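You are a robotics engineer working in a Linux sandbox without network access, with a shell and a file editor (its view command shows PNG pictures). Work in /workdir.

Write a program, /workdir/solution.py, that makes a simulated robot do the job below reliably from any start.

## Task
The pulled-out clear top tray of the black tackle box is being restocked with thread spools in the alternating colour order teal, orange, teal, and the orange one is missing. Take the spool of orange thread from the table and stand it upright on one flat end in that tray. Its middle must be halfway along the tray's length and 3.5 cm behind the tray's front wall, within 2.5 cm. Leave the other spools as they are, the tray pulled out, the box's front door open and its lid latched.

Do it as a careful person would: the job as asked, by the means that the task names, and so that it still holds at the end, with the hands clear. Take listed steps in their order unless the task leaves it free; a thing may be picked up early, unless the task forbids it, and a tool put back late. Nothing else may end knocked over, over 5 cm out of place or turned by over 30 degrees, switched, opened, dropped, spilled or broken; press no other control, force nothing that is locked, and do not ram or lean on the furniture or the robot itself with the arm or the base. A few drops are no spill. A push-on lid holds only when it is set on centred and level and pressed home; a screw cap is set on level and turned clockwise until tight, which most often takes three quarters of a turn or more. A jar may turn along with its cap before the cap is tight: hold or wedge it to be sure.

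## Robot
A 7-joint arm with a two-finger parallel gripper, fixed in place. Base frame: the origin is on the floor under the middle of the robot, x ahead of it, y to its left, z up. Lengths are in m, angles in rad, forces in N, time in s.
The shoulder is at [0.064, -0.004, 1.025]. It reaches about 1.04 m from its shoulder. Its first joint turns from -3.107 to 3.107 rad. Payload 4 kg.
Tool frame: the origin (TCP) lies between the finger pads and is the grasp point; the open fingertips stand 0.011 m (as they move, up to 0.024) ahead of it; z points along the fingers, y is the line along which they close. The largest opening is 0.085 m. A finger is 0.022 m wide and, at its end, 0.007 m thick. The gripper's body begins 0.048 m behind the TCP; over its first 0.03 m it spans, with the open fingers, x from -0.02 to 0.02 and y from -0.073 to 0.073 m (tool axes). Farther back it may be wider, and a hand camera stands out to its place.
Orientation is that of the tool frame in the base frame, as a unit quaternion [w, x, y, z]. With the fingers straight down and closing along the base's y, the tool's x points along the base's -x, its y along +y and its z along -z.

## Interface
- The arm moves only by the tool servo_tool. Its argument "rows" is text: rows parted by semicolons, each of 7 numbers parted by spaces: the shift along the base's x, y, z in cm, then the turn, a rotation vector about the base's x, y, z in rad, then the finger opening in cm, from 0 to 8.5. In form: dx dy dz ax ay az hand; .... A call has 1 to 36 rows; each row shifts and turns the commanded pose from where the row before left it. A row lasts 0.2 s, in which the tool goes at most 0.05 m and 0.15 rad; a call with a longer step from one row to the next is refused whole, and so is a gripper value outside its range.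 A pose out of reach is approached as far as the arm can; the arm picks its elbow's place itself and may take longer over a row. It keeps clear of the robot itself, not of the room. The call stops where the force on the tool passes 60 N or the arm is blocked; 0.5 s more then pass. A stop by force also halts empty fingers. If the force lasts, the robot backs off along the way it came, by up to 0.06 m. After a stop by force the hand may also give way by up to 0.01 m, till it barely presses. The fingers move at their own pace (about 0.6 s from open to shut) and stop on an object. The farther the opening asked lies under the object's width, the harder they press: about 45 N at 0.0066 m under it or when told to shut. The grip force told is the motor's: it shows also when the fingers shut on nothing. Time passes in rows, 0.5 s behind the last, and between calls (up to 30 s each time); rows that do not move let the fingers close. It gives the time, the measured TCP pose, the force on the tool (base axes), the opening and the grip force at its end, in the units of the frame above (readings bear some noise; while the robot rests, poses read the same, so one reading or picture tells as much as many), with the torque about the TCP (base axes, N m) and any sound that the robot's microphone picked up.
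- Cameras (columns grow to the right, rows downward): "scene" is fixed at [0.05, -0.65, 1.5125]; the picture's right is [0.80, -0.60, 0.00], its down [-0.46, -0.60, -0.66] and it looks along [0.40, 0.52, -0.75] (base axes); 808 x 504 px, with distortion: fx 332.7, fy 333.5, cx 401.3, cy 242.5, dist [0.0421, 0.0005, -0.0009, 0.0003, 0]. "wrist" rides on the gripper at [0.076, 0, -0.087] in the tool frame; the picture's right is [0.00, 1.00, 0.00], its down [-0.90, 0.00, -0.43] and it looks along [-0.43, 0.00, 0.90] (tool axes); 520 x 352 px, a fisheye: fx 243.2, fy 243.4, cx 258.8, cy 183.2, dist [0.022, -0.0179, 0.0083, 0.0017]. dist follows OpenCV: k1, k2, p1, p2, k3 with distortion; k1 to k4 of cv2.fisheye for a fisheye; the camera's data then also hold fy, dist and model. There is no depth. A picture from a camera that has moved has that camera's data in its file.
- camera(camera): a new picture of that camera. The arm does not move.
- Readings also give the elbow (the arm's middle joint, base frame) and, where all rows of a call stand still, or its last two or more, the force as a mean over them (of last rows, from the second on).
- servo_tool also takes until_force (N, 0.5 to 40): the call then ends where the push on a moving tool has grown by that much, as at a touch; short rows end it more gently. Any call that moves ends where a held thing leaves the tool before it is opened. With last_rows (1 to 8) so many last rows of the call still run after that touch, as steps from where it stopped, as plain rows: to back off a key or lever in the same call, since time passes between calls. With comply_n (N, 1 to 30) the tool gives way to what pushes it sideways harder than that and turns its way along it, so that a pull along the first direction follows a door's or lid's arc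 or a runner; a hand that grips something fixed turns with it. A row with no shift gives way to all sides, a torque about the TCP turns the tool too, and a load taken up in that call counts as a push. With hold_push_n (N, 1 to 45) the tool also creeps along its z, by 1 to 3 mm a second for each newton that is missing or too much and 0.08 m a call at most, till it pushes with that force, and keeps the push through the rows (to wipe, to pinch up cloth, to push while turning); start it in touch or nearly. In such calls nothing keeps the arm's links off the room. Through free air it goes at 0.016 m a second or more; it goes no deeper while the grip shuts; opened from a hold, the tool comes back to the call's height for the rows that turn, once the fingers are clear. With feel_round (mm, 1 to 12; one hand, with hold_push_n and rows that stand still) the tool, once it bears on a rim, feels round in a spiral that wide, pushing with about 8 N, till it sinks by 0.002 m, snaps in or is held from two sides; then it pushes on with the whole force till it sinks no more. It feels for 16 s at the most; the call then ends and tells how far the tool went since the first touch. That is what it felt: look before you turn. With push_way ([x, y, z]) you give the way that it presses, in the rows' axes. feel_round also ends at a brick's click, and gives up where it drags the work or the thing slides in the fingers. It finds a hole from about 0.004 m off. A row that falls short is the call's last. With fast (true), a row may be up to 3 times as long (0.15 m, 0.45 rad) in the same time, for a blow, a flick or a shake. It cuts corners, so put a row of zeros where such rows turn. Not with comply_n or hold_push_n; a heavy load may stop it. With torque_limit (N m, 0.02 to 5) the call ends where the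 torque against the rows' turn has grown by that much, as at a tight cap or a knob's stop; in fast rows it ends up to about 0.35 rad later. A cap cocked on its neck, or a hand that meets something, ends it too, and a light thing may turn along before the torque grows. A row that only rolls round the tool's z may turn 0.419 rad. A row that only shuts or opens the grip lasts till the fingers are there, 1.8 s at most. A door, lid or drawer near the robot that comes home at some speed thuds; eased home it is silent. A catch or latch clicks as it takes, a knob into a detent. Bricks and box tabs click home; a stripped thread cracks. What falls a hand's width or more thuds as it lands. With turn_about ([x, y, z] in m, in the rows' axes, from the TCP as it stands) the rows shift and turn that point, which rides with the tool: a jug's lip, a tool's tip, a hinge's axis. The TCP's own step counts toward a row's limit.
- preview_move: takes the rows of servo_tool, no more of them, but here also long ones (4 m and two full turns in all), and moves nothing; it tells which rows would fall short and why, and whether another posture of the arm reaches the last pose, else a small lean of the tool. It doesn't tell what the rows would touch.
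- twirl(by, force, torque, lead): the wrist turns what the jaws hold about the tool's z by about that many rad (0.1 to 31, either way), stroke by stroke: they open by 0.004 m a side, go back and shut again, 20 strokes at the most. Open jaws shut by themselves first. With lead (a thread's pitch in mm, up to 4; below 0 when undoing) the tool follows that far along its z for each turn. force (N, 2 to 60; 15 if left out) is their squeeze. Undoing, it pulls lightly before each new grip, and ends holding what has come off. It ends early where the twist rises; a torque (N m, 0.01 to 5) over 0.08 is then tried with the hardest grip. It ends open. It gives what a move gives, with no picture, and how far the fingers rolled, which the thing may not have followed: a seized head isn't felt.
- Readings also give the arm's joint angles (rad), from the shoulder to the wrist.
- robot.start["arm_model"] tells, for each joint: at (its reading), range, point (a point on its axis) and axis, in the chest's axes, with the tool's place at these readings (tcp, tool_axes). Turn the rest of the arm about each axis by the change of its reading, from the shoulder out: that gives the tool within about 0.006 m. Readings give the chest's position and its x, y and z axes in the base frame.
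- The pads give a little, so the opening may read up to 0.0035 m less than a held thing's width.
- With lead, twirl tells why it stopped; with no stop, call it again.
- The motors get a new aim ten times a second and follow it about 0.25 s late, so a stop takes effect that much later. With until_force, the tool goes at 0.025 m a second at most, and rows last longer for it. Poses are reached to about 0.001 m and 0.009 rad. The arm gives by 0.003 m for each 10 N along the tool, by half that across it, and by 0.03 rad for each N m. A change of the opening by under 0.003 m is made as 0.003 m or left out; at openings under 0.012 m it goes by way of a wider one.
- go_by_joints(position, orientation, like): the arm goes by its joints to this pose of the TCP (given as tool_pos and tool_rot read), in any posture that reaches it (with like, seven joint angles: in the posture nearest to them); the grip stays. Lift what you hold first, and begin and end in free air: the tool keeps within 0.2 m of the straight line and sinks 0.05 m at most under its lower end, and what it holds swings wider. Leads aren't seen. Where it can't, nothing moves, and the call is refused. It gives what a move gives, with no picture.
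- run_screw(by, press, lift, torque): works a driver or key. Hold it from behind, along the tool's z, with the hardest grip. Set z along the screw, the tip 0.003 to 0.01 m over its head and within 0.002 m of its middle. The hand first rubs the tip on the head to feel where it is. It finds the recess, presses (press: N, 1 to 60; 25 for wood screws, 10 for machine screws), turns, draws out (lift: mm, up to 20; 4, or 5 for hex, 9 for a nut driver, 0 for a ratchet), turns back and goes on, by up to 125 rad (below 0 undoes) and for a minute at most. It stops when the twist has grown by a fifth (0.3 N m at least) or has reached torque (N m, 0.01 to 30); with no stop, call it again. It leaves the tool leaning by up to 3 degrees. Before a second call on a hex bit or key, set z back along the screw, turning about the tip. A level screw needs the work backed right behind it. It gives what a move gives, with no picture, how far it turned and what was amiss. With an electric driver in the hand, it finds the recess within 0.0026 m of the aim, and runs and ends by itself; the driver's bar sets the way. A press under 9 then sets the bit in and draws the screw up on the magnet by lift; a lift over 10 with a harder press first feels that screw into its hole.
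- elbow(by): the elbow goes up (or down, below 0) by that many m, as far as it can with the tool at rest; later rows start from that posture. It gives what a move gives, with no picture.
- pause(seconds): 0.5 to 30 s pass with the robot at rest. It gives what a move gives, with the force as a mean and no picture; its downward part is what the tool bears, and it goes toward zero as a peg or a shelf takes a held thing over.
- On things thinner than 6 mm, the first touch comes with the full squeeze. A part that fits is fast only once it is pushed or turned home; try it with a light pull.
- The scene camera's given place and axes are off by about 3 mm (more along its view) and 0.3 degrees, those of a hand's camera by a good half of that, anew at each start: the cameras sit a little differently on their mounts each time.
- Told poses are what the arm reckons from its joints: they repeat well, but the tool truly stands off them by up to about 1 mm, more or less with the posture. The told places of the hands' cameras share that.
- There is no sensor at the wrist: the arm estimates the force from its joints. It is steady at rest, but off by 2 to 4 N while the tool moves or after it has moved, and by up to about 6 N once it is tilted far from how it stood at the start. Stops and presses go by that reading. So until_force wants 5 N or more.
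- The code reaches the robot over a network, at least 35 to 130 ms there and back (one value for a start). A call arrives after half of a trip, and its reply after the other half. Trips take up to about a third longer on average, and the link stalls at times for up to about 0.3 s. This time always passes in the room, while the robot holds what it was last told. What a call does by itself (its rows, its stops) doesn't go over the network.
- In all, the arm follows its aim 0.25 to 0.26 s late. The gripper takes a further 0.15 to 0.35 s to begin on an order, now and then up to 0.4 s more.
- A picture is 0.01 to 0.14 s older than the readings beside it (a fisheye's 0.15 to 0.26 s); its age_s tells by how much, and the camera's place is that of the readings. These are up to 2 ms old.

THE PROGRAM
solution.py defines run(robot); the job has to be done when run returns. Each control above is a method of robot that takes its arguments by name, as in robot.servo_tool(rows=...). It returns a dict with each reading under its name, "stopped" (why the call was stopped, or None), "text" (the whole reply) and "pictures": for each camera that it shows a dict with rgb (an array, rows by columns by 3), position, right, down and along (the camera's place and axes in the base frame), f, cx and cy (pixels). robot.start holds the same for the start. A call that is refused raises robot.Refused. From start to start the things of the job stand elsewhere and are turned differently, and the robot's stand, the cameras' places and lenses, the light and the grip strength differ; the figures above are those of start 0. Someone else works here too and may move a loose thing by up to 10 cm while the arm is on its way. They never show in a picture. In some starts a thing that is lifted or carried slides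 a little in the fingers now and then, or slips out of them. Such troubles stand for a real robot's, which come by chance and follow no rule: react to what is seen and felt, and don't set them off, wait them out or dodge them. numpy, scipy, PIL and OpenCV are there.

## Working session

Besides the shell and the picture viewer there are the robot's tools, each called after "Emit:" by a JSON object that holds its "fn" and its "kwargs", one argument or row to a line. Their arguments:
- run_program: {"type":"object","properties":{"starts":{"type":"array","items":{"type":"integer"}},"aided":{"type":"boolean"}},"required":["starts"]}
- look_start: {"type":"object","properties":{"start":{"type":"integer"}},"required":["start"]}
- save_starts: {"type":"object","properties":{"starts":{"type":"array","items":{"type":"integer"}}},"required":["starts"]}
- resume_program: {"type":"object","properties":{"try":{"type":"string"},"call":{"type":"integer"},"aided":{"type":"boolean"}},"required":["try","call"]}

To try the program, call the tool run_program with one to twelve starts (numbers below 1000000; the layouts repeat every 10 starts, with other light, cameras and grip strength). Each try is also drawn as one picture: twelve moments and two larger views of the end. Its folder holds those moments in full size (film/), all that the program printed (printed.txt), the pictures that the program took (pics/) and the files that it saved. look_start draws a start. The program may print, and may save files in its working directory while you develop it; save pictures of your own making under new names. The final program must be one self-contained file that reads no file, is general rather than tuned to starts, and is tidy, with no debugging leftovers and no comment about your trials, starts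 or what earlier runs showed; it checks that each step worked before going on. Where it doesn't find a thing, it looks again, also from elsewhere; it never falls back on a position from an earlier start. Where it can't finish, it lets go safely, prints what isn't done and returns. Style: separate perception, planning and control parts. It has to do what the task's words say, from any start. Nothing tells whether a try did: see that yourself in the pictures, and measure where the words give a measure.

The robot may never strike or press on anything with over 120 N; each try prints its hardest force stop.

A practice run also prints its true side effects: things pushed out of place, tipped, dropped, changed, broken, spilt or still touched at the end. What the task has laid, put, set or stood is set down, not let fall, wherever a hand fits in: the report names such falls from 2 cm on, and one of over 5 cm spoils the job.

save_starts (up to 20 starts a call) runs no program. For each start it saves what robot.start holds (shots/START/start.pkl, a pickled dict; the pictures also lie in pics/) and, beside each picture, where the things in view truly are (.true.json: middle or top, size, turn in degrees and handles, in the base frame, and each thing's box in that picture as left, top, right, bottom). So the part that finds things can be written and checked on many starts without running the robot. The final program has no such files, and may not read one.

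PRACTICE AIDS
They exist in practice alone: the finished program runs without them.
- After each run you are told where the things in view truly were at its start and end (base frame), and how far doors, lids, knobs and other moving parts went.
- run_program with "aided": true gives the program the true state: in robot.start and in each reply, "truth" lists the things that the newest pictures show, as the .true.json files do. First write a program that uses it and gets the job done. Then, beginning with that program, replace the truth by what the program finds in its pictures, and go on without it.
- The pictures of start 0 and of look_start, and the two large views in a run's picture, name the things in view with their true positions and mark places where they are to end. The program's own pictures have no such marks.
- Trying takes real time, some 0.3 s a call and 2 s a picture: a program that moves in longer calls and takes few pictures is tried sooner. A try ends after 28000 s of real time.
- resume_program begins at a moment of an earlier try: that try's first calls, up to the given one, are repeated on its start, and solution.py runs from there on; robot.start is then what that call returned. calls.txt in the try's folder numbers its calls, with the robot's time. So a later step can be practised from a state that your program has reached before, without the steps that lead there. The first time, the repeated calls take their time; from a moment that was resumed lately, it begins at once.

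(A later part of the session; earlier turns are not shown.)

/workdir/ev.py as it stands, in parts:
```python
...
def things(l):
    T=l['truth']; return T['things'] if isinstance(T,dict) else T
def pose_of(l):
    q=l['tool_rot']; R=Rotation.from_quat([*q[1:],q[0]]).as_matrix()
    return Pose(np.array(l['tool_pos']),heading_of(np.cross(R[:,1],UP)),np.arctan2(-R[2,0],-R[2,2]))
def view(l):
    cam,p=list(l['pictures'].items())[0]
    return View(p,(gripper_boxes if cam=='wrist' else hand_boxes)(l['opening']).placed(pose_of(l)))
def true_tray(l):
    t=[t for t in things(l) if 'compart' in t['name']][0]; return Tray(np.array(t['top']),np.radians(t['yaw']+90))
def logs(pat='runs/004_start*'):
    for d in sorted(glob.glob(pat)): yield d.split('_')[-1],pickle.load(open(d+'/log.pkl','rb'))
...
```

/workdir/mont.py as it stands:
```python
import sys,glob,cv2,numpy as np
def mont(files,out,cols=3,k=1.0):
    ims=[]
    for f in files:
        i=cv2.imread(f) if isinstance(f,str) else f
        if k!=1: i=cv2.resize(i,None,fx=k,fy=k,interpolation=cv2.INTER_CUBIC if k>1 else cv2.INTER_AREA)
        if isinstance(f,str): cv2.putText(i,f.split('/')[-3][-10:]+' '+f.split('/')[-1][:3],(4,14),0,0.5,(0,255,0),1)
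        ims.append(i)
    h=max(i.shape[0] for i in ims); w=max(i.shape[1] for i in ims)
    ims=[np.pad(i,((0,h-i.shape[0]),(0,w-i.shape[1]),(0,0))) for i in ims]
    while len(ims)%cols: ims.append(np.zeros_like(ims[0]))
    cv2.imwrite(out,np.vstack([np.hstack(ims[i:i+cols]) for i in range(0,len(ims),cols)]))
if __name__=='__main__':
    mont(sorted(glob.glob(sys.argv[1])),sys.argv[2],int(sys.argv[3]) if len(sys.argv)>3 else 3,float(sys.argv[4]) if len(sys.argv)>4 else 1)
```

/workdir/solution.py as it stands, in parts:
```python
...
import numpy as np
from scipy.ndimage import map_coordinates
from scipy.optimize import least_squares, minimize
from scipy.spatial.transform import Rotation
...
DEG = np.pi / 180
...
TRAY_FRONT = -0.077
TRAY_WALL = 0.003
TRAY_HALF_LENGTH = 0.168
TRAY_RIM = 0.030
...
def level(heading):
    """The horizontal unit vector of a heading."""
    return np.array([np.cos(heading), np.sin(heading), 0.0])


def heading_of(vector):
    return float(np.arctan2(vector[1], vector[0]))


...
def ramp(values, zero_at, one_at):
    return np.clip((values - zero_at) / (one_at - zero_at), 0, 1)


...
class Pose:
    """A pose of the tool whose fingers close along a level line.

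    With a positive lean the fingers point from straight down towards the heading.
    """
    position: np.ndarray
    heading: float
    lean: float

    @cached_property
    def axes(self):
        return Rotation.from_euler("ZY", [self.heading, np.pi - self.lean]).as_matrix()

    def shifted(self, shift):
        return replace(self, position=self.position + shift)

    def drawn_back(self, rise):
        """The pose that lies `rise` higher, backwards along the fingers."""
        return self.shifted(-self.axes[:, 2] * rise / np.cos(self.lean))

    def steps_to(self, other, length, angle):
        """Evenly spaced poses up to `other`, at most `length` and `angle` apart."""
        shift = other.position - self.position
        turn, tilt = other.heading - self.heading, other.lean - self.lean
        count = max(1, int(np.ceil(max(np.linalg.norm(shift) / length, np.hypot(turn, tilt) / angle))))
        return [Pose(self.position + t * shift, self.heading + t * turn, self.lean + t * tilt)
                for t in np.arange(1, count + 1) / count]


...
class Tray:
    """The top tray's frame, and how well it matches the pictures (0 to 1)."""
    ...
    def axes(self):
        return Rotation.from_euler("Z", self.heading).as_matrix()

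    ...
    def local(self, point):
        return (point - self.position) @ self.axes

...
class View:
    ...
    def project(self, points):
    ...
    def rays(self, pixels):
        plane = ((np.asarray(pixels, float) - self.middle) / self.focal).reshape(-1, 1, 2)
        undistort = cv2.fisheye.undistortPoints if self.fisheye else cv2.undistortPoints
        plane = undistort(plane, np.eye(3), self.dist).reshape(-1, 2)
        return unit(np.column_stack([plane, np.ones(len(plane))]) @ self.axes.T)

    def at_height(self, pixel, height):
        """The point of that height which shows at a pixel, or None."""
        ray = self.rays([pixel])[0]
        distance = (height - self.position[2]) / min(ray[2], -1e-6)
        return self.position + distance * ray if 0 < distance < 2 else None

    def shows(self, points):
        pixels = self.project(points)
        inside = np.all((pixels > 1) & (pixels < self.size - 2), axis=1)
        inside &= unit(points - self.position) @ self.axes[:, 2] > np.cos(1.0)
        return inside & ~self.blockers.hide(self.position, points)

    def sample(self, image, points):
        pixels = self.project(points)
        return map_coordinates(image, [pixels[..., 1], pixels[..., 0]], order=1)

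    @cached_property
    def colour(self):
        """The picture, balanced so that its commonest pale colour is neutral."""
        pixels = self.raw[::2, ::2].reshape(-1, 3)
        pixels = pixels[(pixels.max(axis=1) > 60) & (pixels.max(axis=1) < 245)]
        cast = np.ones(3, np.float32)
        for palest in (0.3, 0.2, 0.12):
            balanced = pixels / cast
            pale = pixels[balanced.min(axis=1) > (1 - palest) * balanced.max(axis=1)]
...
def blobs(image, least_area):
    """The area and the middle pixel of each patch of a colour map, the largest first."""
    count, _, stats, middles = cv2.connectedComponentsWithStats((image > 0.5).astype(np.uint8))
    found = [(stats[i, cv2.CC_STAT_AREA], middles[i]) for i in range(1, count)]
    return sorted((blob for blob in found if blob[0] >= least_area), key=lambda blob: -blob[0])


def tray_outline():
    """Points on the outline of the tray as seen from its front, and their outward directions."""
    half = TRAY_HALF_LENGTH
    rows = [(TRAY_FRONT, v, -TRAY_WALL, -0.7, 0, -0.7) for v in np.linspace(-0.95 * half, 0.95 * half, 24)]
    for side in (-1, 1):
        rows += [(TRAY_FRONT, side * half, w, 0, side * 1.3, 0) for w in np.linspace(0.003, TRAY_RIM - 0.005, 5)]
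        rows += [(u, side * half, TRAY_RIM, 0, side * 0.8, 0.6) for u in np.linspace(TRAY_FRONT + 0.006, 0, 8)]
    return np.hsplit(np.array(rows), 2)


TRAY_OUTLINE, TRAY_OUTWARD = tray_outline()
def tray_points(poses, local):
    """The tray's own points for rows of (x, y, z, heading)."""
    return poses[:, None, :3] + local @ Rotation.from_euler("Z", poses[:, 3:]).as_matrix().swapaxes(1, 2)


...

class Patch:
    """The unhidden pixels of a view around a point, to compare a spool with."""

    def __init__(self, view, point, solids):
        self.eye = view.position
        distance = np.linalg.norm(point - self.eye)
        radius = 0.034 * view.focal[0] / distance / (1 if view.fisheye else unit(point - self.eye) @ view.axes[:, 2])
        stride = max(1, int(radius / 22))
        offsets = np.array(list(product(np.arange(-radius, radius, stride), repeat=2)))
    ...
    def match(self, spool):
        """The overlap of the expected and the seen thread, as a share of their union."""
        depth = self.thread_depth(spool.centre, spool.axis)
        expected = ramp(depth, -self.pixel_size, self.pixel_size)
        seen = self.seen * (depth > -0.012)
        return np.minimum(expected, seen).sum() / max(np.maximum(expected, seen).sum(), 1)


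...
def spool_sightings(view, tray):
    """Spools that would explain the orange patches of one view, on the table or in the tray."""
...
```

View /workdir/pics/a.png

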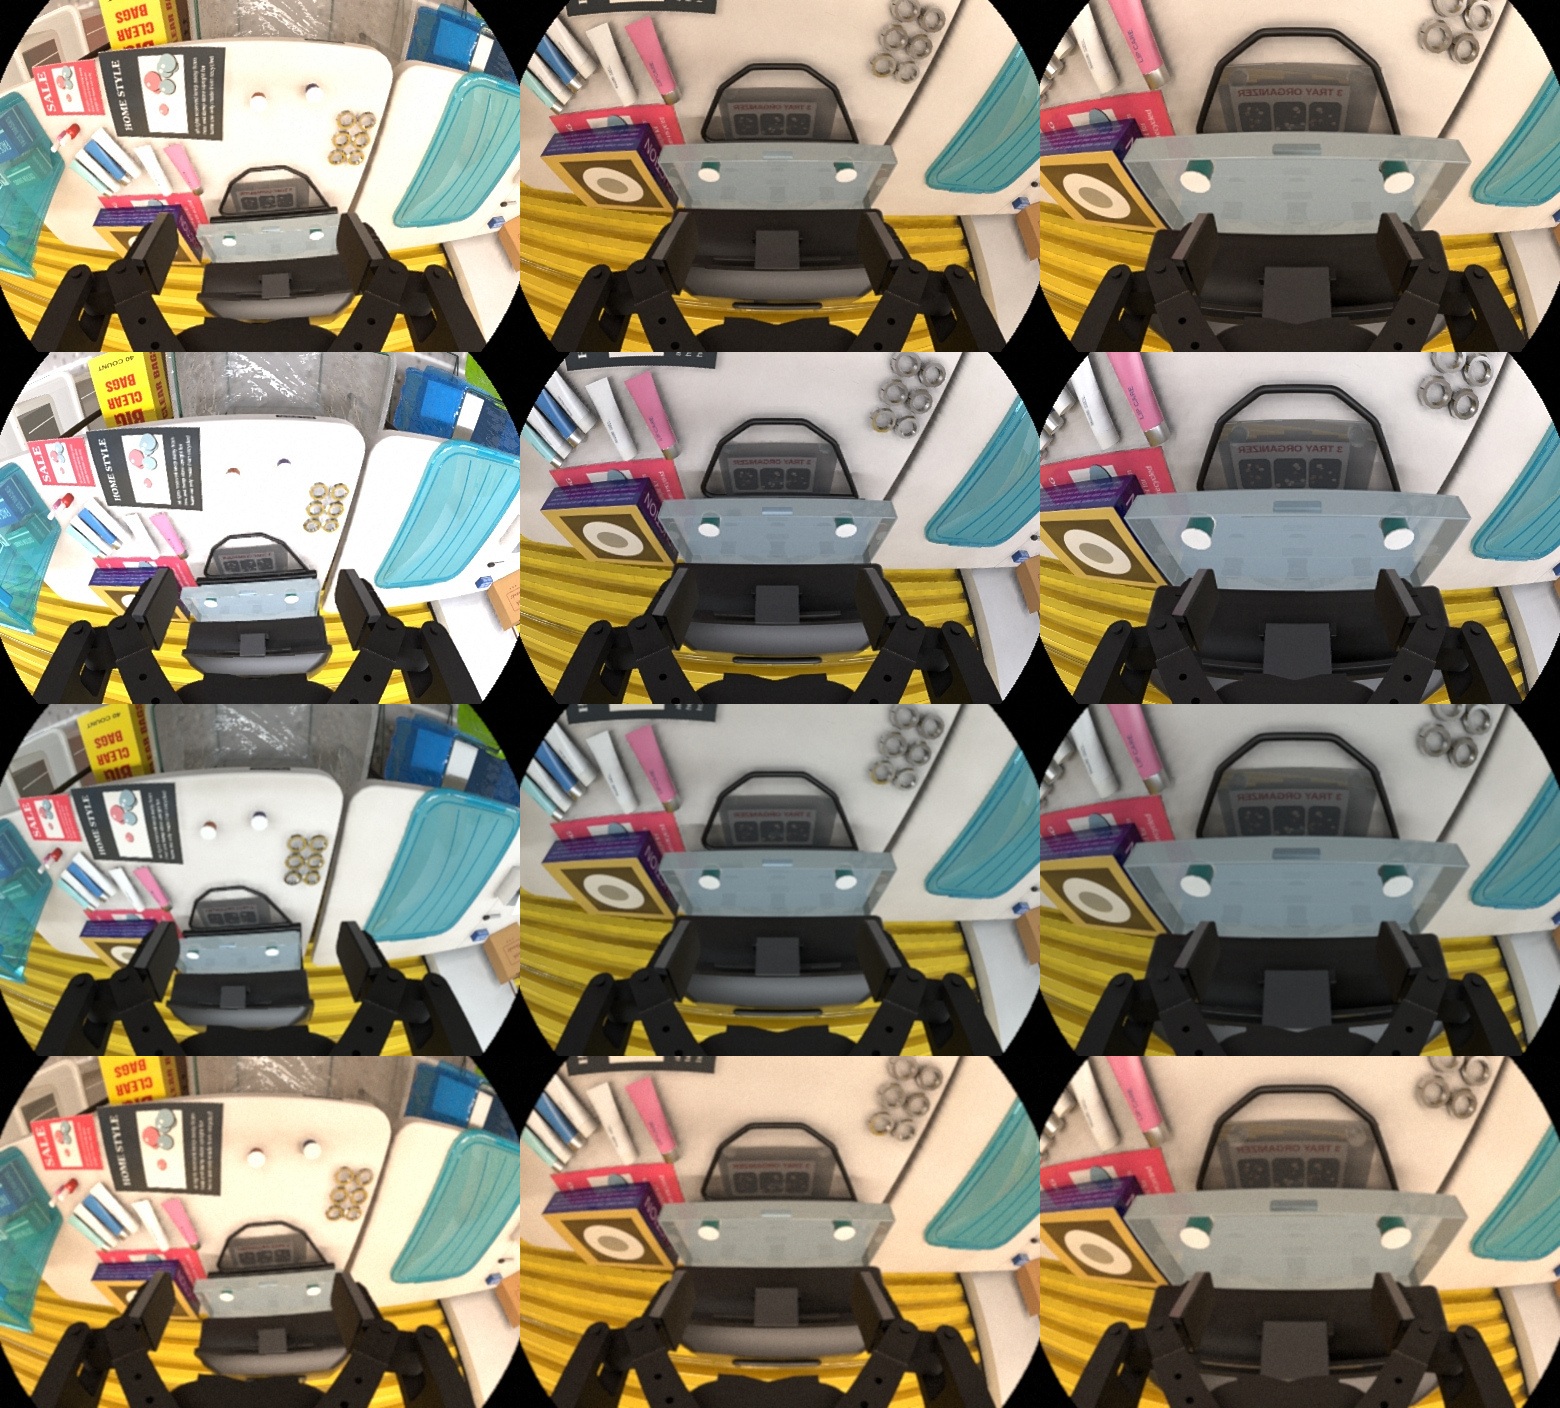

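```bash
cd /workdir && cat > t.py <<'E'
from ev import *
import solution as S
def grid(us,vs,ws): return np.array(list(product(us,vs,ws)))
INSIDE=grid(np.linspace(-0.07,0.01,4),np.linspace(-0.145,0.145,9),[0.01])
BEHIND=grid([0.027],np.linspace(-0.15,0.15,7),[0.05,0.075,0.1])
AROUND=np.vstack([grid([-0.095],np.linspace(-0.15,0.15,9),[-0.015]),grid([-0.06,-0.03,0],[-0.19,0.19],[0.03])])
def maps(v):
    if not hasattr(v,'logc'):
        v.logc=np.log(v.colour+20)
        v.dark=ramp(v.colour.max(axis=2),75,50)
def area(v,poses):
    maps(v)
    return v.sample(v.frosted,tray_points(poses,INSIDE)).mean(1)*(1-v.sample(v.frosted,tray_points(poses,AROUND)).mean(1))*v.sample(v.dark,tray_points(poses,BEHIND)).mean(1)
def edge(v,poses,m):
    maps(v)
    a,b=(np.stack([v.sample(v.logc[...,c],tray_points(poses,TRAY_OUTLINE+s*m*TRAY_OUTWARD)) for c in range(3)],-1) for s in(-1,1))
    d=np.linalg.norm(a-b,axis=-1)
    return d/(d+0.12)
for n,log in logs():
    tt=true_tray(log[0]); V={}
    for l in log:
        if 'wrist' in l['pictures']: V.setdefault(l['tag'],view(l))
    p=np.array([[*tt.position,tt.heading]])
    print(n,[ (round(area(V[k],p)[0],2),round(edge(V[k],p,0.002).mean(),2)) for k in('survey','survey2','tray1','tray2')])
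    if n in('start0','start9'):
      for k in ('tray1','tray2'):
        for ax in range(3):
            d=np.zeros((21,4)); d[:,:3]=np.linspace(-0.02,0.02,21)[:,None]*tt.axes[:,ax]
            print(k,ax,(edge(V[k],p+d,0.002).mean(1)*100).astype(int))
E
python3 t.py
```

```text
start0 [(np.float32(0.84), np.float32(0.62)), (np.float32(0.46), np.float32(0.47)), (np.float32(0.86), np.float32(0.7)), (np.float32(0.88), np.float32(0.7))]
tray1 0 [50 51 51 56 58 53 61 68 72 74 69 54 40 37 31 30 32 33 32 32 34]
tray1 1 [63 59 57 57 58 66 70 67 74 75 69 63 52 45 44 42 40 40 40 40 41]
tray1 2 [45 46 46 58 64 62 68 75 81 79 69 49 34 30 33 32 30 27 27 32 34]
tray2 0 [40 41 38 38 42 43 43 50 63 71 69 42 31 27 28 29 30 30 29 29 29]
tray2 1 [60 61 56 52 56 66 71 74 80 78 69 66 58 51 51 48 45 47 48 49 48]
tray2 2 [34 39 41 40 40 48 59 75 85 83 69 49 39 36 32 30 38 41 41 36 33]
start1 [(np.float32(0.84), np.float32(0.47)), (np.float32(0.49), np.float32(0.63)), (np.float32(0.85), np.float32(0.81)), (np.float32(0.78), np.float32(0.79))]
start11 [(np.float32(0.86), np.float32(0.48)), (np.float32(0.51), np.float32(0.52)), (np.float32(0.93), np.float32(0.71)), (np.float32(0.9), np.float32(0.64))]
start19 [(np.float32(0.85), np.float32(0.72)), (np.float32(0.46), np.float32(0.48)), (np.float32(0.66), np.float32(0.71)), (np.float32(0.76), np.float32(0.7))]
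start2 [(np.float32(0.82), np.float32(0.63)), (np.float32(0.56), np.float32(0.62)), (np.float32(0.87), np.float32(0.73)), (np.float32(0.87), np.float32(0.81))]
start3 [(np.float32(0.97), np.float32(0.59)), (np.float32(0.52), np.float32(0.63)), (np.float32(0.95), np.float32(0.44)), (np.float32(0.85), np.float32(0.42))]
start4 [(np.float32(0.84), np.float32(0.45)), (np.float32(0.49), np.float32(0.59)), (np.float32(0.78), np.float32(0.73)), (np.float32(0.83), np.float32(0.83))]
start5 [(np.float32(0.9), np.float32(0.61)), (np.float32(0.48), np.float32(0.65)), (np.float32(0.93), np.float32(0.73)), (np.float32(0.88), np.float32(0.63))]
start6 [(np.float32(0.91), np.float32(0.67)), (np.float32(0.41), np.float32(0.6)), (np.float32(0.79), np.float32(0.78)), (np.float32(0.78), np.float32(0.75))]
start7 [(np.float32(0.87), np.float32(0.58)), (np.float32(0.44), np.float32(0.62)), (np.float32(0.87), np.float32(0.82)), (np.float32(0.8), np.float32(0.8))]
start8 [(np.float32(0.92), np.float32(0.61)), (np.float32(0.56), np.float32(0.62)), (np.float32(0.83), np.float32(0.79)), (np.float32(0.81), np.float32(0.85))]
start9 [(np.float32(0.79), np.float32(0.56)), (np.float32(0.5), np.float32(0.55)), (np.float32(0.79), np.float32(0.69)), (np.float32(0.82), np.float32(0.66))]
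tray1 0 [45 48 49 48 53 56 53 55 64 67 68 67 62 48 37 32 31 32 33 32 31]
tray1 1 [68 65 64 61 68 76 77 78 78 76 68 64 56 52 49 48 47 46 47 47 49]
tray1 2 [44 47 48 48 57 59 57 56 68 70 68 64 55 40 30 29 28 27 28 28 32]
tray2 0 [42 41 39 36 38 42 45 43 50 63 66 65 49 34 32 28 31 32 31 30 32]
tray2 1 [63 62 55 59 69 76 80 83 81 72 66 63 54 51 49 47 48 50 52 52 51]
tray2 2 [31 30 32 34 39 44 44 51 58 68 66 63 56 38 30 27 31 37 39 40 36]
```

```bash
cd /workdir && python3 -c "import scipy,cv2,numpy,sys;print(scipy.__version__,cv2.__version__,numpy.__version__,sys.version)"; nproc; python3 - <<'E'
import re
s=open('solution.py').read()
a=s.index('def tray_outline():'); b=s.index('class Patch:')
new='''def lattice(us, vs, ws):
    return np.array(list(product(us, vs, ws)), float)


def tray_outline():
    """Points on the outline of the tray as seen from its front, and their outward directions."""
    half = TRAY_HALF_LENGTH
    rows = [(TRAY_FRONT, v, -TRAY_WALL, -0.7, 0, -0.7) for v in np.linspace(-0.95 * half, 0.95 * half, 24)]
    for side in (-1, 1):
        rows += [(TRAY_FRONT, side * half, w, 0, side * 1.3, 0) for w in np.linspace(0.003, TRAY_RIM - 0.005, 5)]
        rows += [(u, side * half, TRAY_RIM, 0, side * 0.8, 0.6) for u in np.linspace(TRAY_FRONT + 0.006, 0, 8)]
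    return np.hsplit(np.array(rows), 2)


class TrayMatch:
    """Rates rows of (x, y, z, heading) by how well a tray there explains a view, from 0 to 1."""

    OUTLINE, OUTWARD = tray_outline()
    INSIDE = lattice(np.linspace(-0.07, 0.01, 4), np.linspace(-0.145, 0.145, 9), [0.01])
    BOX_FRONT = lattice([0.027], np.linspace(-0.15, 0.15, 7), [0.05, 0.075, 0.1])
    AROUND = np.vstack([lattice([-0.095], np.linspace(-0.15, 0.15, 9), [-0.015]),
                        lattice([-0.06, -0.03, 0], [-0.19, 0.19], [0.03])])

    def __init__(self, view):
        self.view = view

    @staticmethod
    def points(poses, local):
        return poses[:, None, :3] + local @ Rotation.from_euler("Z", poses[:, 3:]).as_matrix().swapaxes(1, 2)

    def mean(self, values, points):
        """The mean over the points in sight; a pose with few of them gets less."""
        shown = self.view.sample(self.view.in_sight, points)
        return (values * shown).sum(axis=1) / np.maximum(shown.sum(axis=1), 0.7 * shown.shape[1])

    def share(self, image, poses, local):
        points = self.points(poses, local)
        return self.mean(self.view.sample(image, points), points)

    def areas(self, poses):
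        """Clear plastic inside the outline and none around it, with the black box behind."""
        return self.share(self.view.frosted, poses, self.INSIDE) * self.share(self.view.dark, poses, self.BOX_FRONT) \\
            * (1 - self.share(self.view.frosted, poses, self.AROUND))

    def edges(self, poses, margin):
        """A change of colour across the outline."""
        inner, outer = (self.points(poses, self.OUTLINE + sign * margin * self.OUTWARD) for sign in (-1, 1))
        step = np.linalg.norm(self.view.sample(self.view.tones, inner) - self.view.sample(self.view.tones, outer), axis=-1)
        return self.mean(step / (step + 0.12) * self.view.sample(self.view.in_sight, inner), outer)

    def __call__(self, poses):
        return (self.areas(poses) + self.edges(poses, 0.005) + self.edges(poses, 0.002)) / 3


def fit_tray(views, guess, slack):
    """The tray within `slack` metres of a guess that explains all views best."""
    matches = [TrayMatch(view) for view in views]
    middle, span = np.array([*guess.position, guess.heading]), slack * np.array([1, 1, 1, 4])
    best = differential_evolution(lambda poses: -np.mean([match(poses.T) for match in matches], axis=0),
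                                  np.column_stack([middle - span, middle + span]), x0=middle, popsize=25, maxiter=70,
                                  tol=2e-3, seed=0, polish=False, vectorized=True, updating="deferred")
    return Tray(best.x[:3], best.x[3], -best.fun)


def find_tray(view):
    """The best match of the tray anywhere in a view, or None."""
    found = []
    for _, pixel in blobs(cv2.erode(view.frosted, np.ones((5, 5), np.uint8)), 150)[:5]:
        middles = [view.at_height(pixel, height) for height in np.arange(0.5, view.position[2] - 0.08, 0.015)]
        poses = np.array([[*(middle + du * level(heading) + dv * level(heading + np.pi / 2)), heading]
                          for middle in middles if middle is not None
                          for heading in heading_of(middle - view.position) + np.arange(-50, 51, 10) * DEG
                          for du, dv in product((0, 0.02, 0.04), np.arange(-0.06, 0.061, 0.03))]).reshape(-1, 4)
        if len(poses):
            ratings = TrayMatch(view).areas(poses)
            best = poses[np.argmax(ratings)]
            found.append(Tray(best[:3], best[3], ratings.max()))
    guess = max(found, key=lambda tray: tray.match, default=None)
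    return fit_tray([view], guess, 0.08) if guess and guess.match > 0.4 else None


'''
s=s[:a]+new+s[b:]
s=s.replace('''    def sample(self, image, points):
        pixels = self.project(points)
        return map_coordinates(image, [pixels[..., 1], pixels[..., 0]], order=1)
''','''    def sample(self, image, points):
        """The values of a map at a table of points."""
        return cv2.remap(image, self.project(points).astype(np.float32), None, cv2.INTER_LINEAR)

    @cached_property
    def in_sight(self):
        """1 where a pixel shows the room, 0 where it shows a blocker or lies outside the lens."""
        columns, rows = (np.arange(1.5, side, 4) for side in self.size)
        pixels = np.stack(np.meshgrid(columns, rows), axis=-1)
        shown = self.shows(self.position + 2 * self.rays(pixels)).reshape(pixels.shape[:2]).astype(np.float32)
        return cv2.resize(cv2.erode(shown, np.ones((3, 3), np.uint8)), self.raw.shape[1::-1])
''')
s=s.replace('''    @cached_property
    def orange(self):''','''    @cached_property
    def tones(self):
        return np.log(self.colour + 20)

    @cached_property
    def dark(self):
        return ramp(self.colour.max(axis=2), 75, 50)

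    @cached_property
    def orange(self):''')
s=s.replace("from scipy.ndimage import map_coordinates\n","").replace("import least_squares, minimize","import differential_evolution, least_squares")
open('solution.py','w').write(s)
E
cat > t.py <<'E'
from ev import *
def err(t,tt): return (np.round(tt.local(t.position)*1000).astype(int).tolist(),round(np.degrees(t.heading-tt.heading),1),round(float(t.match),2))
for n,log in logs():
    tt=true_tray(log[0]); V={}
    for l in log:
        if 'wrist' in l['pictures']: V.setdefault(l['tag'],view(l))
    t0=time.time(); a=find_tray(V['survey']); t1=time.time()
    if a is None: print(n,None); continue
    b=fit_tray([V['survey'],V['tray1']],a,0.1); t2=time.time()
    c=fit_tray([V['survey'],V['tray1'],V['tray2']],b,0.02); t3=time.time()
    print(n,err(a,tt),err(b,tt),err(c,tt),'%.1f %.1f %.1f'%(t1-t0,t2-t1,t3-t2))
E
python3 t.py
```

```text
1.16.1 4.12.0 2.3.5 3.13.15 (main, Aug  5 2026, 12:25:43) [GCC 15.3.0]
2
start0 ([-4, -2, 0], np.float64(-0.7), 0.86) ([0, -3, -3], np.float64(-0.2), 0.87) ([0, -4, -4], np.float64(0.1), 0.83) 0.6 0.3 0.3
start1 ([-21, 19, 8], np.float64(-0.3), 0.87) ([-4, 1, -1], np.float64(-0.2), 0.85) ([-2, 2, -2], np.float64(-0.1), 0.82) 0.6 0.4 0.3
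start11 ([-14, 2, 4], np.float64(0.2), 0.86) ([-2, -5, -2], np.float64(0.7), 0.84) ([-2, -5, -2], np.float64(0.6), 0.82) 0.3 0.4 0.3
start19 ([2, -3, 1], np.float64(0.1), 0.89) ([1, -2, 2], np.float64(0.2), 0.88) ([1, -2, 2], np.float64(0.2), 0.83) 0.8 0.4 0.3
start2 ([-24, 7, 11], np.float64(-0.1), 0.84) ([-2, -3, -1], np.float64(-0.1), 0.84) ([-1, -3, -1], np.float64(-0.1), 0.82) 0.6 0.4 0.3
start3 ([-4, -5, -2], np.float64(-0.0), 0.91) ([-6, -4, 0], np.float64(0.3), 0.89) ([-7, -4, 2], np.float64(-0.5), 0.85) 0.7 0.3 0.3
start4 ([-11, 4, 2], np.float64(0.3), 0.87) ([1, 2, 1], np.float64(-0.0), 0.78) ([0, -2, 1], np.float64(0.4), 0.78) 0.4 0.4 0.4
start5 ([-26, 11, 11], np.float64(0.1), 0.88) ([-5, -1, -1], np.float64(0.0), 0.87) ([-3, -1, -2], np.float64(-0.2), 0.84) 0.7 0.4 0.3
start6 ([-1, -4, -2], np.float64(-0.3), 0.89) ([-3, -4, 0], np.float64(-0.5), 0.86) ([-3, -3, 0], np.float64(-0.1), 0.83) 0.5 0.3 0.3
start7 ([5, 8, -6], np.float64(1.3), 0.9) ([-1, 0, -1], np.float64(1.6), 0.87) ([1, -1, -1], np.float64(1.4), 0.82) 0.8 0.3 0.3
start8 ([-26, 12, 10], np.float64(-0.4), 0.89) ([-2, -2, -1], np.float64(-0.1), 0.84) ([0, -2, -2], np.float64(-0.2), 0.82) 0.7 0.3 0.3
start9 ([-22, 5, 11], np.float64(-0.7), 0.86) ([2, -5, -4], np.float64(-0.3), 0.86) ([2, -5, -3], np.float64(-0.5), 0.83) 0.5 0.3 0.3
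```

```bash
cd /workdir && cat > t.py <<'E'
from ev import *
def sp_true(l):
    c=[t for t in things(l) if 'spool' in t['name']]
    return c[0] if c else None
def fmt(s,t): return '%s t%.0f m%.2f'%(np.round((s.centre-t)*1000).astype(int).tolist(),np.degrees(s.tilt),s.match)
for n,log in logs():
    tt=true_tray(log[0])
    if n not in sys.argv[1:]: continue
    for l in log:
        v=view(l); t=sp_true(l); c=np.array(t['centre']) if t else np.zeros(3)
        t0=time.time(); ss=spool_sightings(v,tt)
        print(n,l['tag'],list(l['pictures'])[0],c,t and t['tilt'],[fmt(s,c) for s in ss if s.match>0.3],len(ss),'%.1f'%(time.time()-t0))
E
python3 t.py start0 start2 start3 start9
```

```text
start0 survey wrist [0.5   0.    0.768] 0 ['[-170, -127, 0] t35 m0.46', '[-193, -213, 0] t58 m0.53', '[-159, -232, 0] t62 m0.60', '[-133, -422, 0] t42 m0.43', '[-146, -194, 0] t50 m0.38', '[-193, -197, 0] t58 m0.54', '[-156, -114, 0] t75 m0.62', '[32, -442, 0] t31 m0.48', '[-113, -192, 0] t29 m0.54', '[-1, -2, -1] t6 m0.74', '[-178, -115, 0] t76 m0.75', '[-159, -231, 0] t64 m0.55', '[-141, -232, -1] t47 m0.58', '[-114, -196, 0] t28 m0.52', '[-136, -114, 0] t70 m0.69', '[283, -466, -1] t45 m0.40'] 18 1.4
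start0 survey scene [0.5   0.    0.768] 0 ['[-217, -484, 0] t67 m0.64', '[-225, -426, 0] t86 m0.62', '[463, -170, 0] t73 m0.35', '[-3, 7, 0] t7 m0.78', '[255, -136, 0] t33 m0.45'] 8 0.5
start0 survey2 wrist [0.5   0.    0.768] 0 ['[-178, -233, 0] t10 m0.54', '[-145, -158, 2] t77 m0.55', '[-144, -168, 1] t78 m0.67', '[-164, -177, 0] t43 m0.47', '[-211, -172, 0] t53 m0.54', '[0, 0, -1] t8 m0.87', '[-178, -122, 0] t7 m0.45', '[-211, -160, 0] t49 m0.49', '[-192, -159, 0] t43 m0.42', '[-124, -341, 0] t63 m0.42', '[-152, -120, 0] t14 m0.31', '[-165, -175, 0] t45 m0.38', '[283, -270, 0] t44 m0.70', '[74, -459, 0] t62 m0.31', '[299, -477, -1] t55 m0.40', '[237, -203, 0] t82 m0.47'] 20 1.6
start0 tray1 wrist [0.5   0.    0.768] 0 ['[268, -169, 0] t34 m0.30'] 2 0.2
start0 tray2 wrist [0.5   0.    0.768] 0 [] 1 0.1
start0 spool1 wrist [0.5   0.    0.768] 0 ['[-141, -145, 1] t53 m0.59', '[-1, -1, -1] t5 m0.92', '[-153, -146, 1] t80 m0.61', '[-149, -145, 1] t89 m0.58', '[-175, -178, 0] t67 m0.57', '[-153, -145, 1] t81 m0.57', '[-181, -155, 0] t71 m0.37', '[-178, -169, 0] t79 m0.35', '[-181, -155, 0] t71 m0.34', '[-166, -116, 0] t9 m0.34', '[-161, -202, 0] t66 m0.41'] 13 1.4
start0 spool2 wrist [0.446 0.033 0.768] 0 ['[29, -19, 0] t2 m0.96', '[360, -478, -1] t69 m0.31'] 2 0.2
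start0 spool2 wrist [0.425 0.045 0.768] 0 ['[-1, -1, -1] t2 m0.96', '[-68, -130, 0] t33 m0.55', '[-65, -124, -1] t32 m0.61', '[-87, -125, -1] t72 m0.59', '[-84, -114, 0] t82 m0.63', '[388, -491, -1] t69 m0.34'] 6 0.6
start0 spool2 wrist [0.425 0.045 0.768] 0 ['[0, 0, -1] t2 m0.96', '[-73, -126, 0] t28 m0.47', '[-72, -124, 0] t18 m0.57', '[-94, -122, -1] t67 m0.55', '[-94, -118, -1] t76 m0.56', '[-52, -107, 0] t37 m0.41'] 7 0.7
start0 grasp wrist [0.425 0.045 0.768] 0 ['[1, 0, -1] t2 m0.96', '[-77, -94, 0] t67 m0.64', '[-75, -93, 0] t64 m0.60', '[-77, -94, 0] t66 m0.64'] 4 0.4
start0 lifted wrist [0.427 0.038 0.809] 0 ['[33, 4, -36] t35 m0.71', '[-61, -112, -41] t50 m0.74', '[-61, -112, -41] t48 m0.74', '[-62, -112, -41] t51 m0.73', '[-77, -99, -41] t80 m0.71', '[384, -489, -43] t69 m0.32'] 7 0.5
start0 hover wrist [0.774 0.023 0.928] 0 ['[43, 4, -45] t41 m0.57', '[10, -109, -160] t47 m0.34', '[-40, -180, -161] t71 m0.62', '[-14, -5, -160] t4 m0.31', '[7, -108, -159] t46 m0.31', '[29, -186, -160] t33 m0.35', '[107, -386, -161] t68 m0.45'] 11 1.1
start0 released wrist [0.774 0.023 0.878] 0 ['[2, 0, 0] t7 m0.96', '[24, -114, -110] t54 m0.36', '[-9, -44, -111] t17 m0.50', '[-40, -179, -110] t64 m0.49'] 6 0.8
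start0 final wrist [0.774 0.023 0.878] 0 ['[1, -1, -1] t5 m0.92', '[-26, -209, -110] t30 m0.32'] 2 0.2
start2 survey wrist [ 0.55  -0.05   0.768] 0 ['[-139, -176, 1] t78 m0.60', '[-230, -108, 0] t51 m0.36', '[-201, -177, 0] t47 m0.48', '[-182, -210, -1] t63 m0.55', '[-201, -196, 1] t54 m0.52', '[-181, -129, 0] t10 m0.50', '[-139, -128, 0] t16 m0.45', '[1, -3, 0] t6 m0.77', '[-119, -359, 0] t39 m0.36', '[-220, -107, 0] t52 m0.39', '[-182, -209, 0] t66 m0.52', '[-164, -129, 0] t6 m0.33', '[287, -470, 0] t46 m0.40'] 15 1.1
start2 survey scene [ 0.55  -0.05   0.768] 0 ['[-6, 6, 0] t6 m0.86', '[258, -141, 0] t44 m0.30', '[-67, -197, 0] t40 m0.50'] 5 0.5
start2 survey2 wrist [ 0.55  -0.05   0.768] 0 ['[-173, -133, 1] t71 m0.61', '[-222, -136, 1] t46 m0.42', '[-156, -96, 0] t56 m0.51', '[2, -3, -1] t6 m0.90', '[-213, -150, 0] t63 m0.53', '[-249, -68, 0] t48 m0.50', '[-213, -149, 0] t64 m0.41', '[306, -488, 0] t50 m0.51'] 10 1.0
start2 tray1 wrist [ 0.55  -0.05   0.768] 0 [] 1 0.1
start2 tray2 wrist [ 0.55  -0.05   0.768] 0 [] 1 0.1
start2 spool1 wrist [ 0.55  -0.05   0.768] 0 ['[-153, -147, 1] t82 m0.54', '[2, -2, -1] t5 m0.93', '[-154, -149, 1] t80 m0.61', '[-168, -117, 0] t9 m0.38', '[-181, -163, 0] t69 m0.36', '[-150, -146, 1] t90 m0.58', '[-174, -172, 0] t68 m0.37', '[-183, -157, 0] t78 m0.32', '[-182, -156, 0] t89 m0.32'] 12 1.5
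start2 spool2 wrist [ 0.55  -0.05   0.768] 0 ['[2, -2, -1] t2 m0.97', '[313, -457, 0] t69 m0.31'] 2 0.2
start2 grasp wrist [ 0.55  -0.05   0.768] 0 ['[1, -2, -1] t2 m0.97'] 1 0.2
start2 lifted wrist [ 0.55  -0.051  0.808] 0 ['[39, 3, -34] t36 m0.71', '[307, -455, -40] t69 m0.34'] 2 0.2
start2 hover wrist [ 0.822 -0.021  0.927] 0 ['[53, 4, -43] t36 m0.60'] 1 0.1
start2 released wrist [ 0.823 -0.021  0.878] 0 ['[5, -1, -2] t4 m0.95'] 1 0.1
start2 final wrist [ 0.823 -0.021  0.878] 0 ['[3, -2, -1] t4 m0.93'] 2 0.2
start3 survey wrist [0.5   0.    0.768] 0 ['[-170, -130, 0] t35 m0.46', '[-195, -216, 0] t62 m0.47', '[-161, -234, -1] t64 m0.63', '[-149, -195, 0] t45 m0.42', '[-184, -289, 0] t48 m0.40', '[-158, -119, 0] t66 m0.56', '[-116, -194, 0] t27 m0.51', '[-5, -3, 0] t3 m0.77', '[-161, -234, 0] t65 m0.57', '[-178, -117, 0] t78 m0.69', '[-115, -327, 0] t33 m0.36', '[35, -456, 0] t53 m0.42', '[-139, -116, 0] t71 m0.73', '[-145, -234, -1] t51 m0.66', '[282, -469, 0] t42 m0.48'] 20 1.4
start3 survey scene [0.5   0.    0.768] 0 ['[9, -3, 0] t7 m0.85', '[53, -465, 0] t60 m0.54', '[-11, -212, 0] t48 m0.35', '[42, -446, 0] t43 m0.44', '[301, -496, 0] t53 m0.36', '[42, -447, 0] t43 m0.35'] 7 0.5
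start3 survey2 wrist [0.5   0.    0.768] 0 ['[-147, -161, 2] t79 m0.56', '[-196, -164, 0] t51 m0.44', '[-168, -179, 0] t48 m0.57', '[-3, -2, 0] t5 m0.91', '[-169, -155, 0] t41 m0.36', '[-181, -125, 0] t7 m0.46', '[-169, -179, 0] t49 m0.43', '[-146, -159, 0] t73 m0.82', '[41, -463, 0] t67 m0.30', '[302, -491, -1] t51 m0.42', '[257, -297, 0] t68 m0.37'] 17 1.4
start3 tray1 wrist [0.5   0.    0.768] 0 [] 3 0.2
start3 tray2 wrist [0.5   0.    0.768] 0 ['[247, -191, 0] t31 m0.32'] 2 0.2
start3 spool1 wrist [0.5   0.    0.768] 0 ['[-154, -147, 1] t82 m0.55', '[-175, -163, 0] t71 m0.34', '[-3, -1, 0] t4 m0.94', '[-154, -148, 1] t81 m0.62', '[-183, -158, 0] t68 m0.35', '[-154, -146, 1] t82 m0.58', '[-169, -117, 0] t9 m0.37', '[278, -406, -1] t64 m0.32'] 11 1.2
start3 spool2 wrist [0.5   0.    0.768] 0 ['[-3, -2, 0] t1 m0.96'] 2 0.2
start3 grasp wrist [0.5   0.    0.768] 0 ['[-4, -2, 1] t1 m0.97', '[25, -205, 0] t52 m0.66'] 2 0.2
start3 lifted wrist [0.501 0.    0.808] 0 ['[33, 3, -34] t37 m0.68'] 2 0.2
start3 hover wrist [0.772 0.03  0.927] 0 ['[46, 5, -43] t37 m0.57', '[-26, -224, -159] t33 m0.41'] 2 0.2
start3 released wrist [0.773 0.03  0.878] 0 ['[-2, -1, 0] t1 m0.95', '[-27, -231, -110] t38 m0.62'] 2 0.3
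start3 final wrist [0.773 0.03  0.878] 0 ['[-1, -2, -1] t6 m0.94'] 2 0.2
start9 survey wrist [0.5   0.    0.768] 0 ['[-157, -109, 0] t59 m0.43', '[-195, -212, 0] t52 m0.45', '[-142, -230, -1] t50 m0.57', '[-155, -155, 0] t4 m0.46', '[-112, -192, 0] t26 m0.47', '[-113, -325, 0] t32 m0.47', '[0, -4, 0] t7 m0.67', '[-178, -116, 0] t69 m0.80', '[-142, -228, 0] t51 m0.54', '[-158, -229, 0] t73 m0.72', '[-137, -114, 0] t69 m0.74', '[267, -176, 0] t34 m0.36', '[279, -467, 0] t44 m0.43', '[-138, -454, 0] t78 m0.33'] 19 1.1
start9 survey scene [0.5   0.    0.768] 0 ['[-176, -87, 0] t84 m0.60', '[-137, -51, 0] t84 m0.60', '[-267, -427, 0] t89 m0.70', '[2, -6, 0] t6 m0.85', '[33, -447, 0] t53 m0.45'] 8 0.5
start9 survey2 wrist [0.5   0.    0.768] 0 ['[-144, -160, 2] t75 m0.56', '[-193, -161, 0] t45 m0.45', '[-145, -168, 1] t80 m0.66', '[-165, -177, 0] t41 m0.50', '[1, -3, -1] t8 m0.87', '[-182, -96, 0] t42 m0.44', '[-166, -176, 0] t45 m0.39', '[40, -460, 0] t64 m0.44', '[283, -173, 1] t47 m0.35', '[285, -276, 0] t56 m0.39'] 15 1.2
start9 tray1 wrist [0.5   0.    0.768] 0 [] 3 0.2
start9 tray2 wrist [0.5   0.    0.768] 0 ['[251, -188, 0] t32 m0.32'] 1 0.1
start9 spool1 wrist [0.5   0.    0.768] 0 ['[-140, -145, 0] t48 m0.60', '[1, -3, -1] t8 m0.91', '[-154, -147, 1] t77 m0.60', '[-176, -170, 0] t74 m0.39', '[-149, -145, 1] t88 m0.60', '[-140, -145, 0] t47 m0.60', '[-167, -116, 0] t12 m0.34', '[265, -397, 0] t62 m0.35'] 11 1.2
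start9 spool2 wrist [0.5   0.    0.768] 0 ['[3, -3, -1] t3 m0.96', '[298, -438, 0] t67 m0.35'] 2 0.3
start9 grasp wrist [0.5   0.    0.768] 0 ['[2, -2, -1] t3 m0.96'] 1 0.1
start9 lifted wrist [ 0.501 -0.002  0.808] 0 ['[38, 2, -34] t33 m0.73', '[293, -435, -41] t68 m0.34'] 2 0.3
start9 spool1 wrist [0.607 0.004 0.77 ] 90 ['[-248, -149, -2] t48 m0.60', '[-261, -150, -1] t77 m0.59', '[-284, -174, -2] t74 m0.40', '[-257, -149, -1] t87 m0.59', '[-248, -149, -2] t47 m0.60', '[-2, -4, -2] t86 m0.89', '[-275, -120, -2] t11 m0.36', '[71, -174, -2] t38 m0.42'] 12 1.2
start9 lost scene [0.607 0.004 0.77 ] 90 ['[-277, -86, -2] t78 m0.58', '[-243, -55, -2] t82 m0.60', '[-375, -432, -2] t87 m0.74', '[1, -8, -2] t84 m0.87', '[-592, -628, -2] t67 m0.39', '[-627, -697, -2] t89 m0.37', '[-66, -473, -2] t42 m0.48'] 9 0.6
```

```bash
cd /workdir && cat > t.py <<'E'
from ev import *
def sp_true(l):
    c=[t for t in things(l) if 'spool' in t['name']]
    return c[0] if c else None
for n,log in logs():
    out=[]
    for l in log:
        t=sp_true(l)
        if l['tag'] in('grasp','lifted','hover') and t:
            p=pose_of(l); out.append('%s %s t%s o%.4f'%(l['tag'][0],np.round((np.array(t['centre'])-p.position)@p.axes*1000).astype(int).tolist(),t['tilt'],l['opening']))
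    print(n,out)
    print('    ',[tuple(sp_true(l)['centre']) for l in log if l['tag'] in('spool1','grasp') and sp_true(l)])
E
python3 t.py; grep -h slip runs/00[345]*/printed.txt; cat runs/004_start9/moves.txt | tail -8; sed -n 1,200p runs/004_start9/calls.txt | tail -12
```

```text
start0 ['g [10, 7, 13] t0 o0.0601', 'l [10, 0, 13] t0 o0.0312', 'h [9, 0, 13] t0 o0.0312']
     [(0.5, 0.0, 0.768), (0.425, 0.045, 0.768)]
start1 ['g [0, 0, 18] t0 o0.0600', 'l [-1, 0, 19] t0 o0.0320', 'h [0, 0, 18] t0 o0.0320']
     [(0.55, -0.1, 0.768), (0.466, -0.052, 0.768)]
start11 ['g [0, 0, 18] t0 o0.0600', 'l [0, 0, 17] t0 o0.0315', 'g [0, 0, 17] t0 o0.0604', 'l [-1, 1, 17] t0 o0.0315', 'h [-1, 0, 17] t0 o0.0315']
     [(0.55, -0.1, 0.768), (0.55, -0.1, 0.768), (0.671, -0.096, 0.768), (0.671, -0.096, 0.768)]
start19 ['g [0, 0, 17] t0 o0.0599', 'l [0, -1, 17] t0 o0.0316', 'h [0, 0, 17] t0 o0.0316']
     [(0.5, 0.0, 0.768), (0.5, 0.0, 0.768)]
start2 ['g [-1, 0, 17] t0 o0.0603', 'l [0, -1, 17] t0 o0.0317', 'h [0, 0, 18] t0 o0.0317']
     [(0.55, -0.05, 0.768), (0.55, -0.05, 0.768)]
start3 ['g [0, -1, 17] t0 o0.0600', 'l [0, 0, 17] t0 o0.0316', 'h [0, 0, 18] t0 o0.0316']
     [(0.5, 0.0, 0.768), (0.5, 0.0, 0.768)]
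start4 ['g [0, 0, 18] t0 o0.0605', 'l [0, -1, 19] t0 o0.0316', 'h [0, 1, 18] t0 o0.0316']
     [(0.55, -0.1, 0.768), (0.55, -0.1, 0.768)]
start5 ['g [0, 1, 18] t0 o0.0605', 'l [0, -1, 18] t0 o0.0312', 'h [-1, -1, 18] t0 o0.0312']
     [(0.55, -0.05, 0.768), (0.607, -0.084, 0.768)]
start6 ['g [0, 1, 18] t0 o0.0605', 'l [0, 0, 18] t0 o0.0316', 'g [0, 1, 18] t0 o0.0605', 'l [0, 0, 17] t1 o0.0316', 'h [0, 0, 17] t1 o0.0316']
     [(0.5, 0.0, 0.768), (0.5, 0.0, 0.768), (0.581, -0.011, 0.768), (0.581, -0.011, 0.768)]
start7 ['g [0, 1, 18] t0 o0.0603', 'l [0, -1, 18] t0 o0.0309', 'h [1, 0, 18] t0 o0.0309']
     [(0.55, -0.1, 0.768), (0.606, -0.113, 0.768)]
start8 ['g [0, 1, 18] t0 o0.0604', 'l [0, 0, 18] t0 o0.0308', 'h [1, 0, 18] t0 o0.0308']
     [(0.55, -0.05, 0.768), (0.488, -0.017, 0.768)]
start9 ['g [0, 1, 18] t0 o0.0601', 'l [0, 0, 18] t0 o0.0317']
     [(0.5, 0.0, 0.768), (0.5, 0.0, 0.768), (0.607, 0.004, 0.77)]
slip at [0.6932, -0.0841, 0.9176] 27.4
slip at [0.6253, 0.012, 0.9072] 22.3
slip at [0.6846, 0.0174, 0.9424] 25.2
[ 0.4702 -0.0037  0.828 ] -> [0.4703, -0.0046, 0.8273] None [0.8, 0.0, -0.4] 0.07 0.1 18.1 [0.761, 0.742, 1.229, 2.4, -1.695, 0.82, -1.309]
[ 0.4926 -0.0009  0.784 ] -> [0.4927, -0.0023, 0.7843] None [-0.9, 0.3, -2.8] 0.0601 0.1 19.8 [0.691, 0.897, 1.122, 2.358, -1.871, 0.883, -1.236]
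[ 0.4926 -0.0009  0.784 ] -> [0.4926, -0.0022, 0.7846] None [-1.2, 0.4, -2.7] 0.0317 44.3 21.7 [0.691, 0.895, 1.122, 2.358, -1.871, 0.883, -1.236]
[ 0.4926 -0.0009  0.824 ] -> [0.4931, -0.0026, 0.8243] None [-0.6, -1.1, -4.6] 0.0317 44.8 23.0 [0.745, 0.77, 1.194, 2.334, -1.688, 0.817, -1.368]
[0.6846 0.0174 0.9424] -> [0.6846, 0.0174, 0.9424] stopped in row 8: the held thing left the tool; the commanded pose is now the measured one [-0.7, -1.6, -2.6] 0.0 36.8 25.2 [0.674, 0.848, 1.26, 1.562, -1.171, 1.059, -2.211]
[0.6846 0.0174 0.97  ] -> [0.6837, 0.0182, 0.969] None [-0.3, 0.4, -1.8] 0.0 36.3 26.7 [0.682, 0.817, 1.286, 1.524, -1.121, 1.101, -2.258]
[0.5738 0.0058 0.985 ] -> [0.5735, 0.0053, 0.9852] None [0.0, 0.7, 0.1] 0.0851 0.0 28.7 [0.909, 0.609, 1.447, 1.869, -1.025, 0.995, -2.114]
[ 0.4007 -0.0122  0.898 ] -> [0.3994, -0.0127, 0.8984] None [-1.6, -0.8, -1.0] 0.0851 0.1 30.2 [1.094, 0.346, 1.566, 2.505, -1.255, 0.592, -1.543]
15 18.2 s camera
16 19.8 s servo_tool
17 19.8 s camera
18 21.7 s servo_tool
19 23.0 s servo_tool
20 23.1 s camera
21 25.2 s servo_tool
22 26.7 s servo_tool
23 28.7 s servo_tool
24 30.2 s servo_tool
25 30.3 s camera
26 30.4 s camera
```

```bash
cd /workdir && python3 - <<'E'
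import pickle
for i in range(20):
    s=pickle.load(open(f'shots/{i}/start.pkl','rb'))
    print(i,s['chest position'],s['tool_pos'],s['tool_rot'],s['joint angles'][6],np.round(s['pictures']['scene']['position'],2) if (np:=__import__('numpy')) else 0)
print(s.keys())
E
grep -rh "stopped" runs/00*/moves.txt | sed 's/.*\] stopped/stopped/' | cut -c1-150 | sed 's/row [0-9]*/row N/; s/ \[.*//' | sort | uniq -c | sort -rn | head
```

```text
0 [0.0001, 0.0, 1.0247] [0.3203, 0.3356, 1.0494] [0.0, -0.001, 1.0, 0.0] 2.206 [ 0.05 -0.65  1.51]
1 [0.0001, -0.0, 1.0249] [0.3138, -0.278, 1.0817] [0.0, 0.0, 1.0, 0.0] -2.304 [0.22 0.5  1.35]
2 [-0.0001, 0.0001, 1.0248] [0.3704, 0.2736, 1.0774] [0.001, 0.001, 1.0, 0.001] 2.381 [ 0.05 -0.5   1.35]
3 [0.0001, -0.0001, 1.0249] [0.4313, 0.1592, 1.0968] [0.0, 0.0, 1.0, 0.0] 2.382 [0.05 0.65 1.35]
4 [0.0001, -0.0001, 1.0246] [0.3879, -0.2462, 1.1086] [0.0, 0.0, 1.0, 0.0] -2.417 [ 0.22 -0.65  1.51]
5 [-0.0001, -0.0001, 1.0248] [0.4388, 0.1379, 1.0566] [-0.001, -0.001, 1.0, 0.001] 2.424 [ 0.22 -0.5   1.51]
6 [-0.0001, -0.0001, 1.0248] [0.5431, -0.0097, 1.0126] [0.0, 0.0, 1.0, 0.0] 2.759 [0.22 0.5  1.35]
7 [0.0001, -0.0, 1.0246] [0.4459, -0.113, 1.0555] [0.0, -0.002, 1.0, -0.002] -2.735 [ 0.22 -0.65  1.35]
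8 [-0.0, -0.0001, 1.0248] [0.4399, 0.0356, 1.0619] [0.0, 0.0, 1.0, 0.0] 2.306 [ 0.22 -0.5   1.35]
9 [0.0002, 0.0, 1.0248] [0.3787, -0.2816, 1.0422] [0.0, 0.0, 1.0, 0.0] -2.368 [0.22 0.5  1.35]
10 [-0.0, -0.0, 1.0248] [0.5265, 0.1331, 1.0754] [0.0, 0.0, 1.0, 0.0] 2.646 [0.05 0.5  1.35]
11 [0.0001, 0.0, 1.0248] [0.4584, -0.0328, 1.0291] [0.001, 0.0, 1.0, -0.001] 2.351 [ 0.22 -0.5   1.35]
12 [0.0, 0.0002, 1.0247] [0.3259, 0.291, 1.0697] [0.0, 0.0, 1.0, 0.0] 2.307 [ 0.22 -0.65  1.35]
13 [0.0001, 0.0001, 1.0248] [0.4341, 0.1514, 1.0321] [0.0, 0.0, 1.0, 0.001] 2.386 [0.05 0.65 1.51]
14 [-0.0, -0.0001, 1.0247] [0.4216, 0.184, 1.1115] [0.0, 0.0, 1.0, 0.0] 2.546 [ 0.22 -0.65  1.51]
15 [-0.0, 0.0, 1.0247] [0.4596, -0.0214, 1.0654] [0.001, 0.001, 1.0, 0.0] 2.409 [0.05 0.65 1.35]
16 [-0.0001, 0.0001, 1.0247] [0.4544, -0.0722, 1.1084] [0.001, -0.001, 1.0, 0.0] -2.88 [0.05 0.65 1.51]
17 [-0.0001, 0.0001, 1.0247] [0.4263, -0.1739, 1.1101] [0.0, 0.0, 1.0, 0.0] -2.559 [ 0.22 -0.5   1.51]
18 [0.0001, -0.0002, 1.0248] [0.473, 0.0622, 1.115] [0.001, 0.0, 1.0, 0.001] 2.508 [ 0.05 -0.5   1.35]
19 [-0.0, 0.0, 1.0248] [0.4602, 0.0195, 1.0782] [0.002, -0.001, 1.0, 0.0] 2.395 [0.05 0.65 1.51]
dict_keys(['stopped', 'text', 'time', 'tool_pos', 'tool_rot', 'ft_force', 'wrist_torque', 'opening', 'gripper_force', 'joint angles', 'elbow', 'chest position', 'chest axes', 'pictures', 'arm_model'])
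     10 stopped in row N: the force on the tool changed by as much as was asked; the commanded pose now lies on the row's line, as far along as the tool got 
      3 stopped in row N: the held thing left the tool; the commanded pose is now the measured one
      1 stopped in row N: the force on the tool changed by as much as was asked; the commanded pose now lies on the row's line, as far along as the tool got
```

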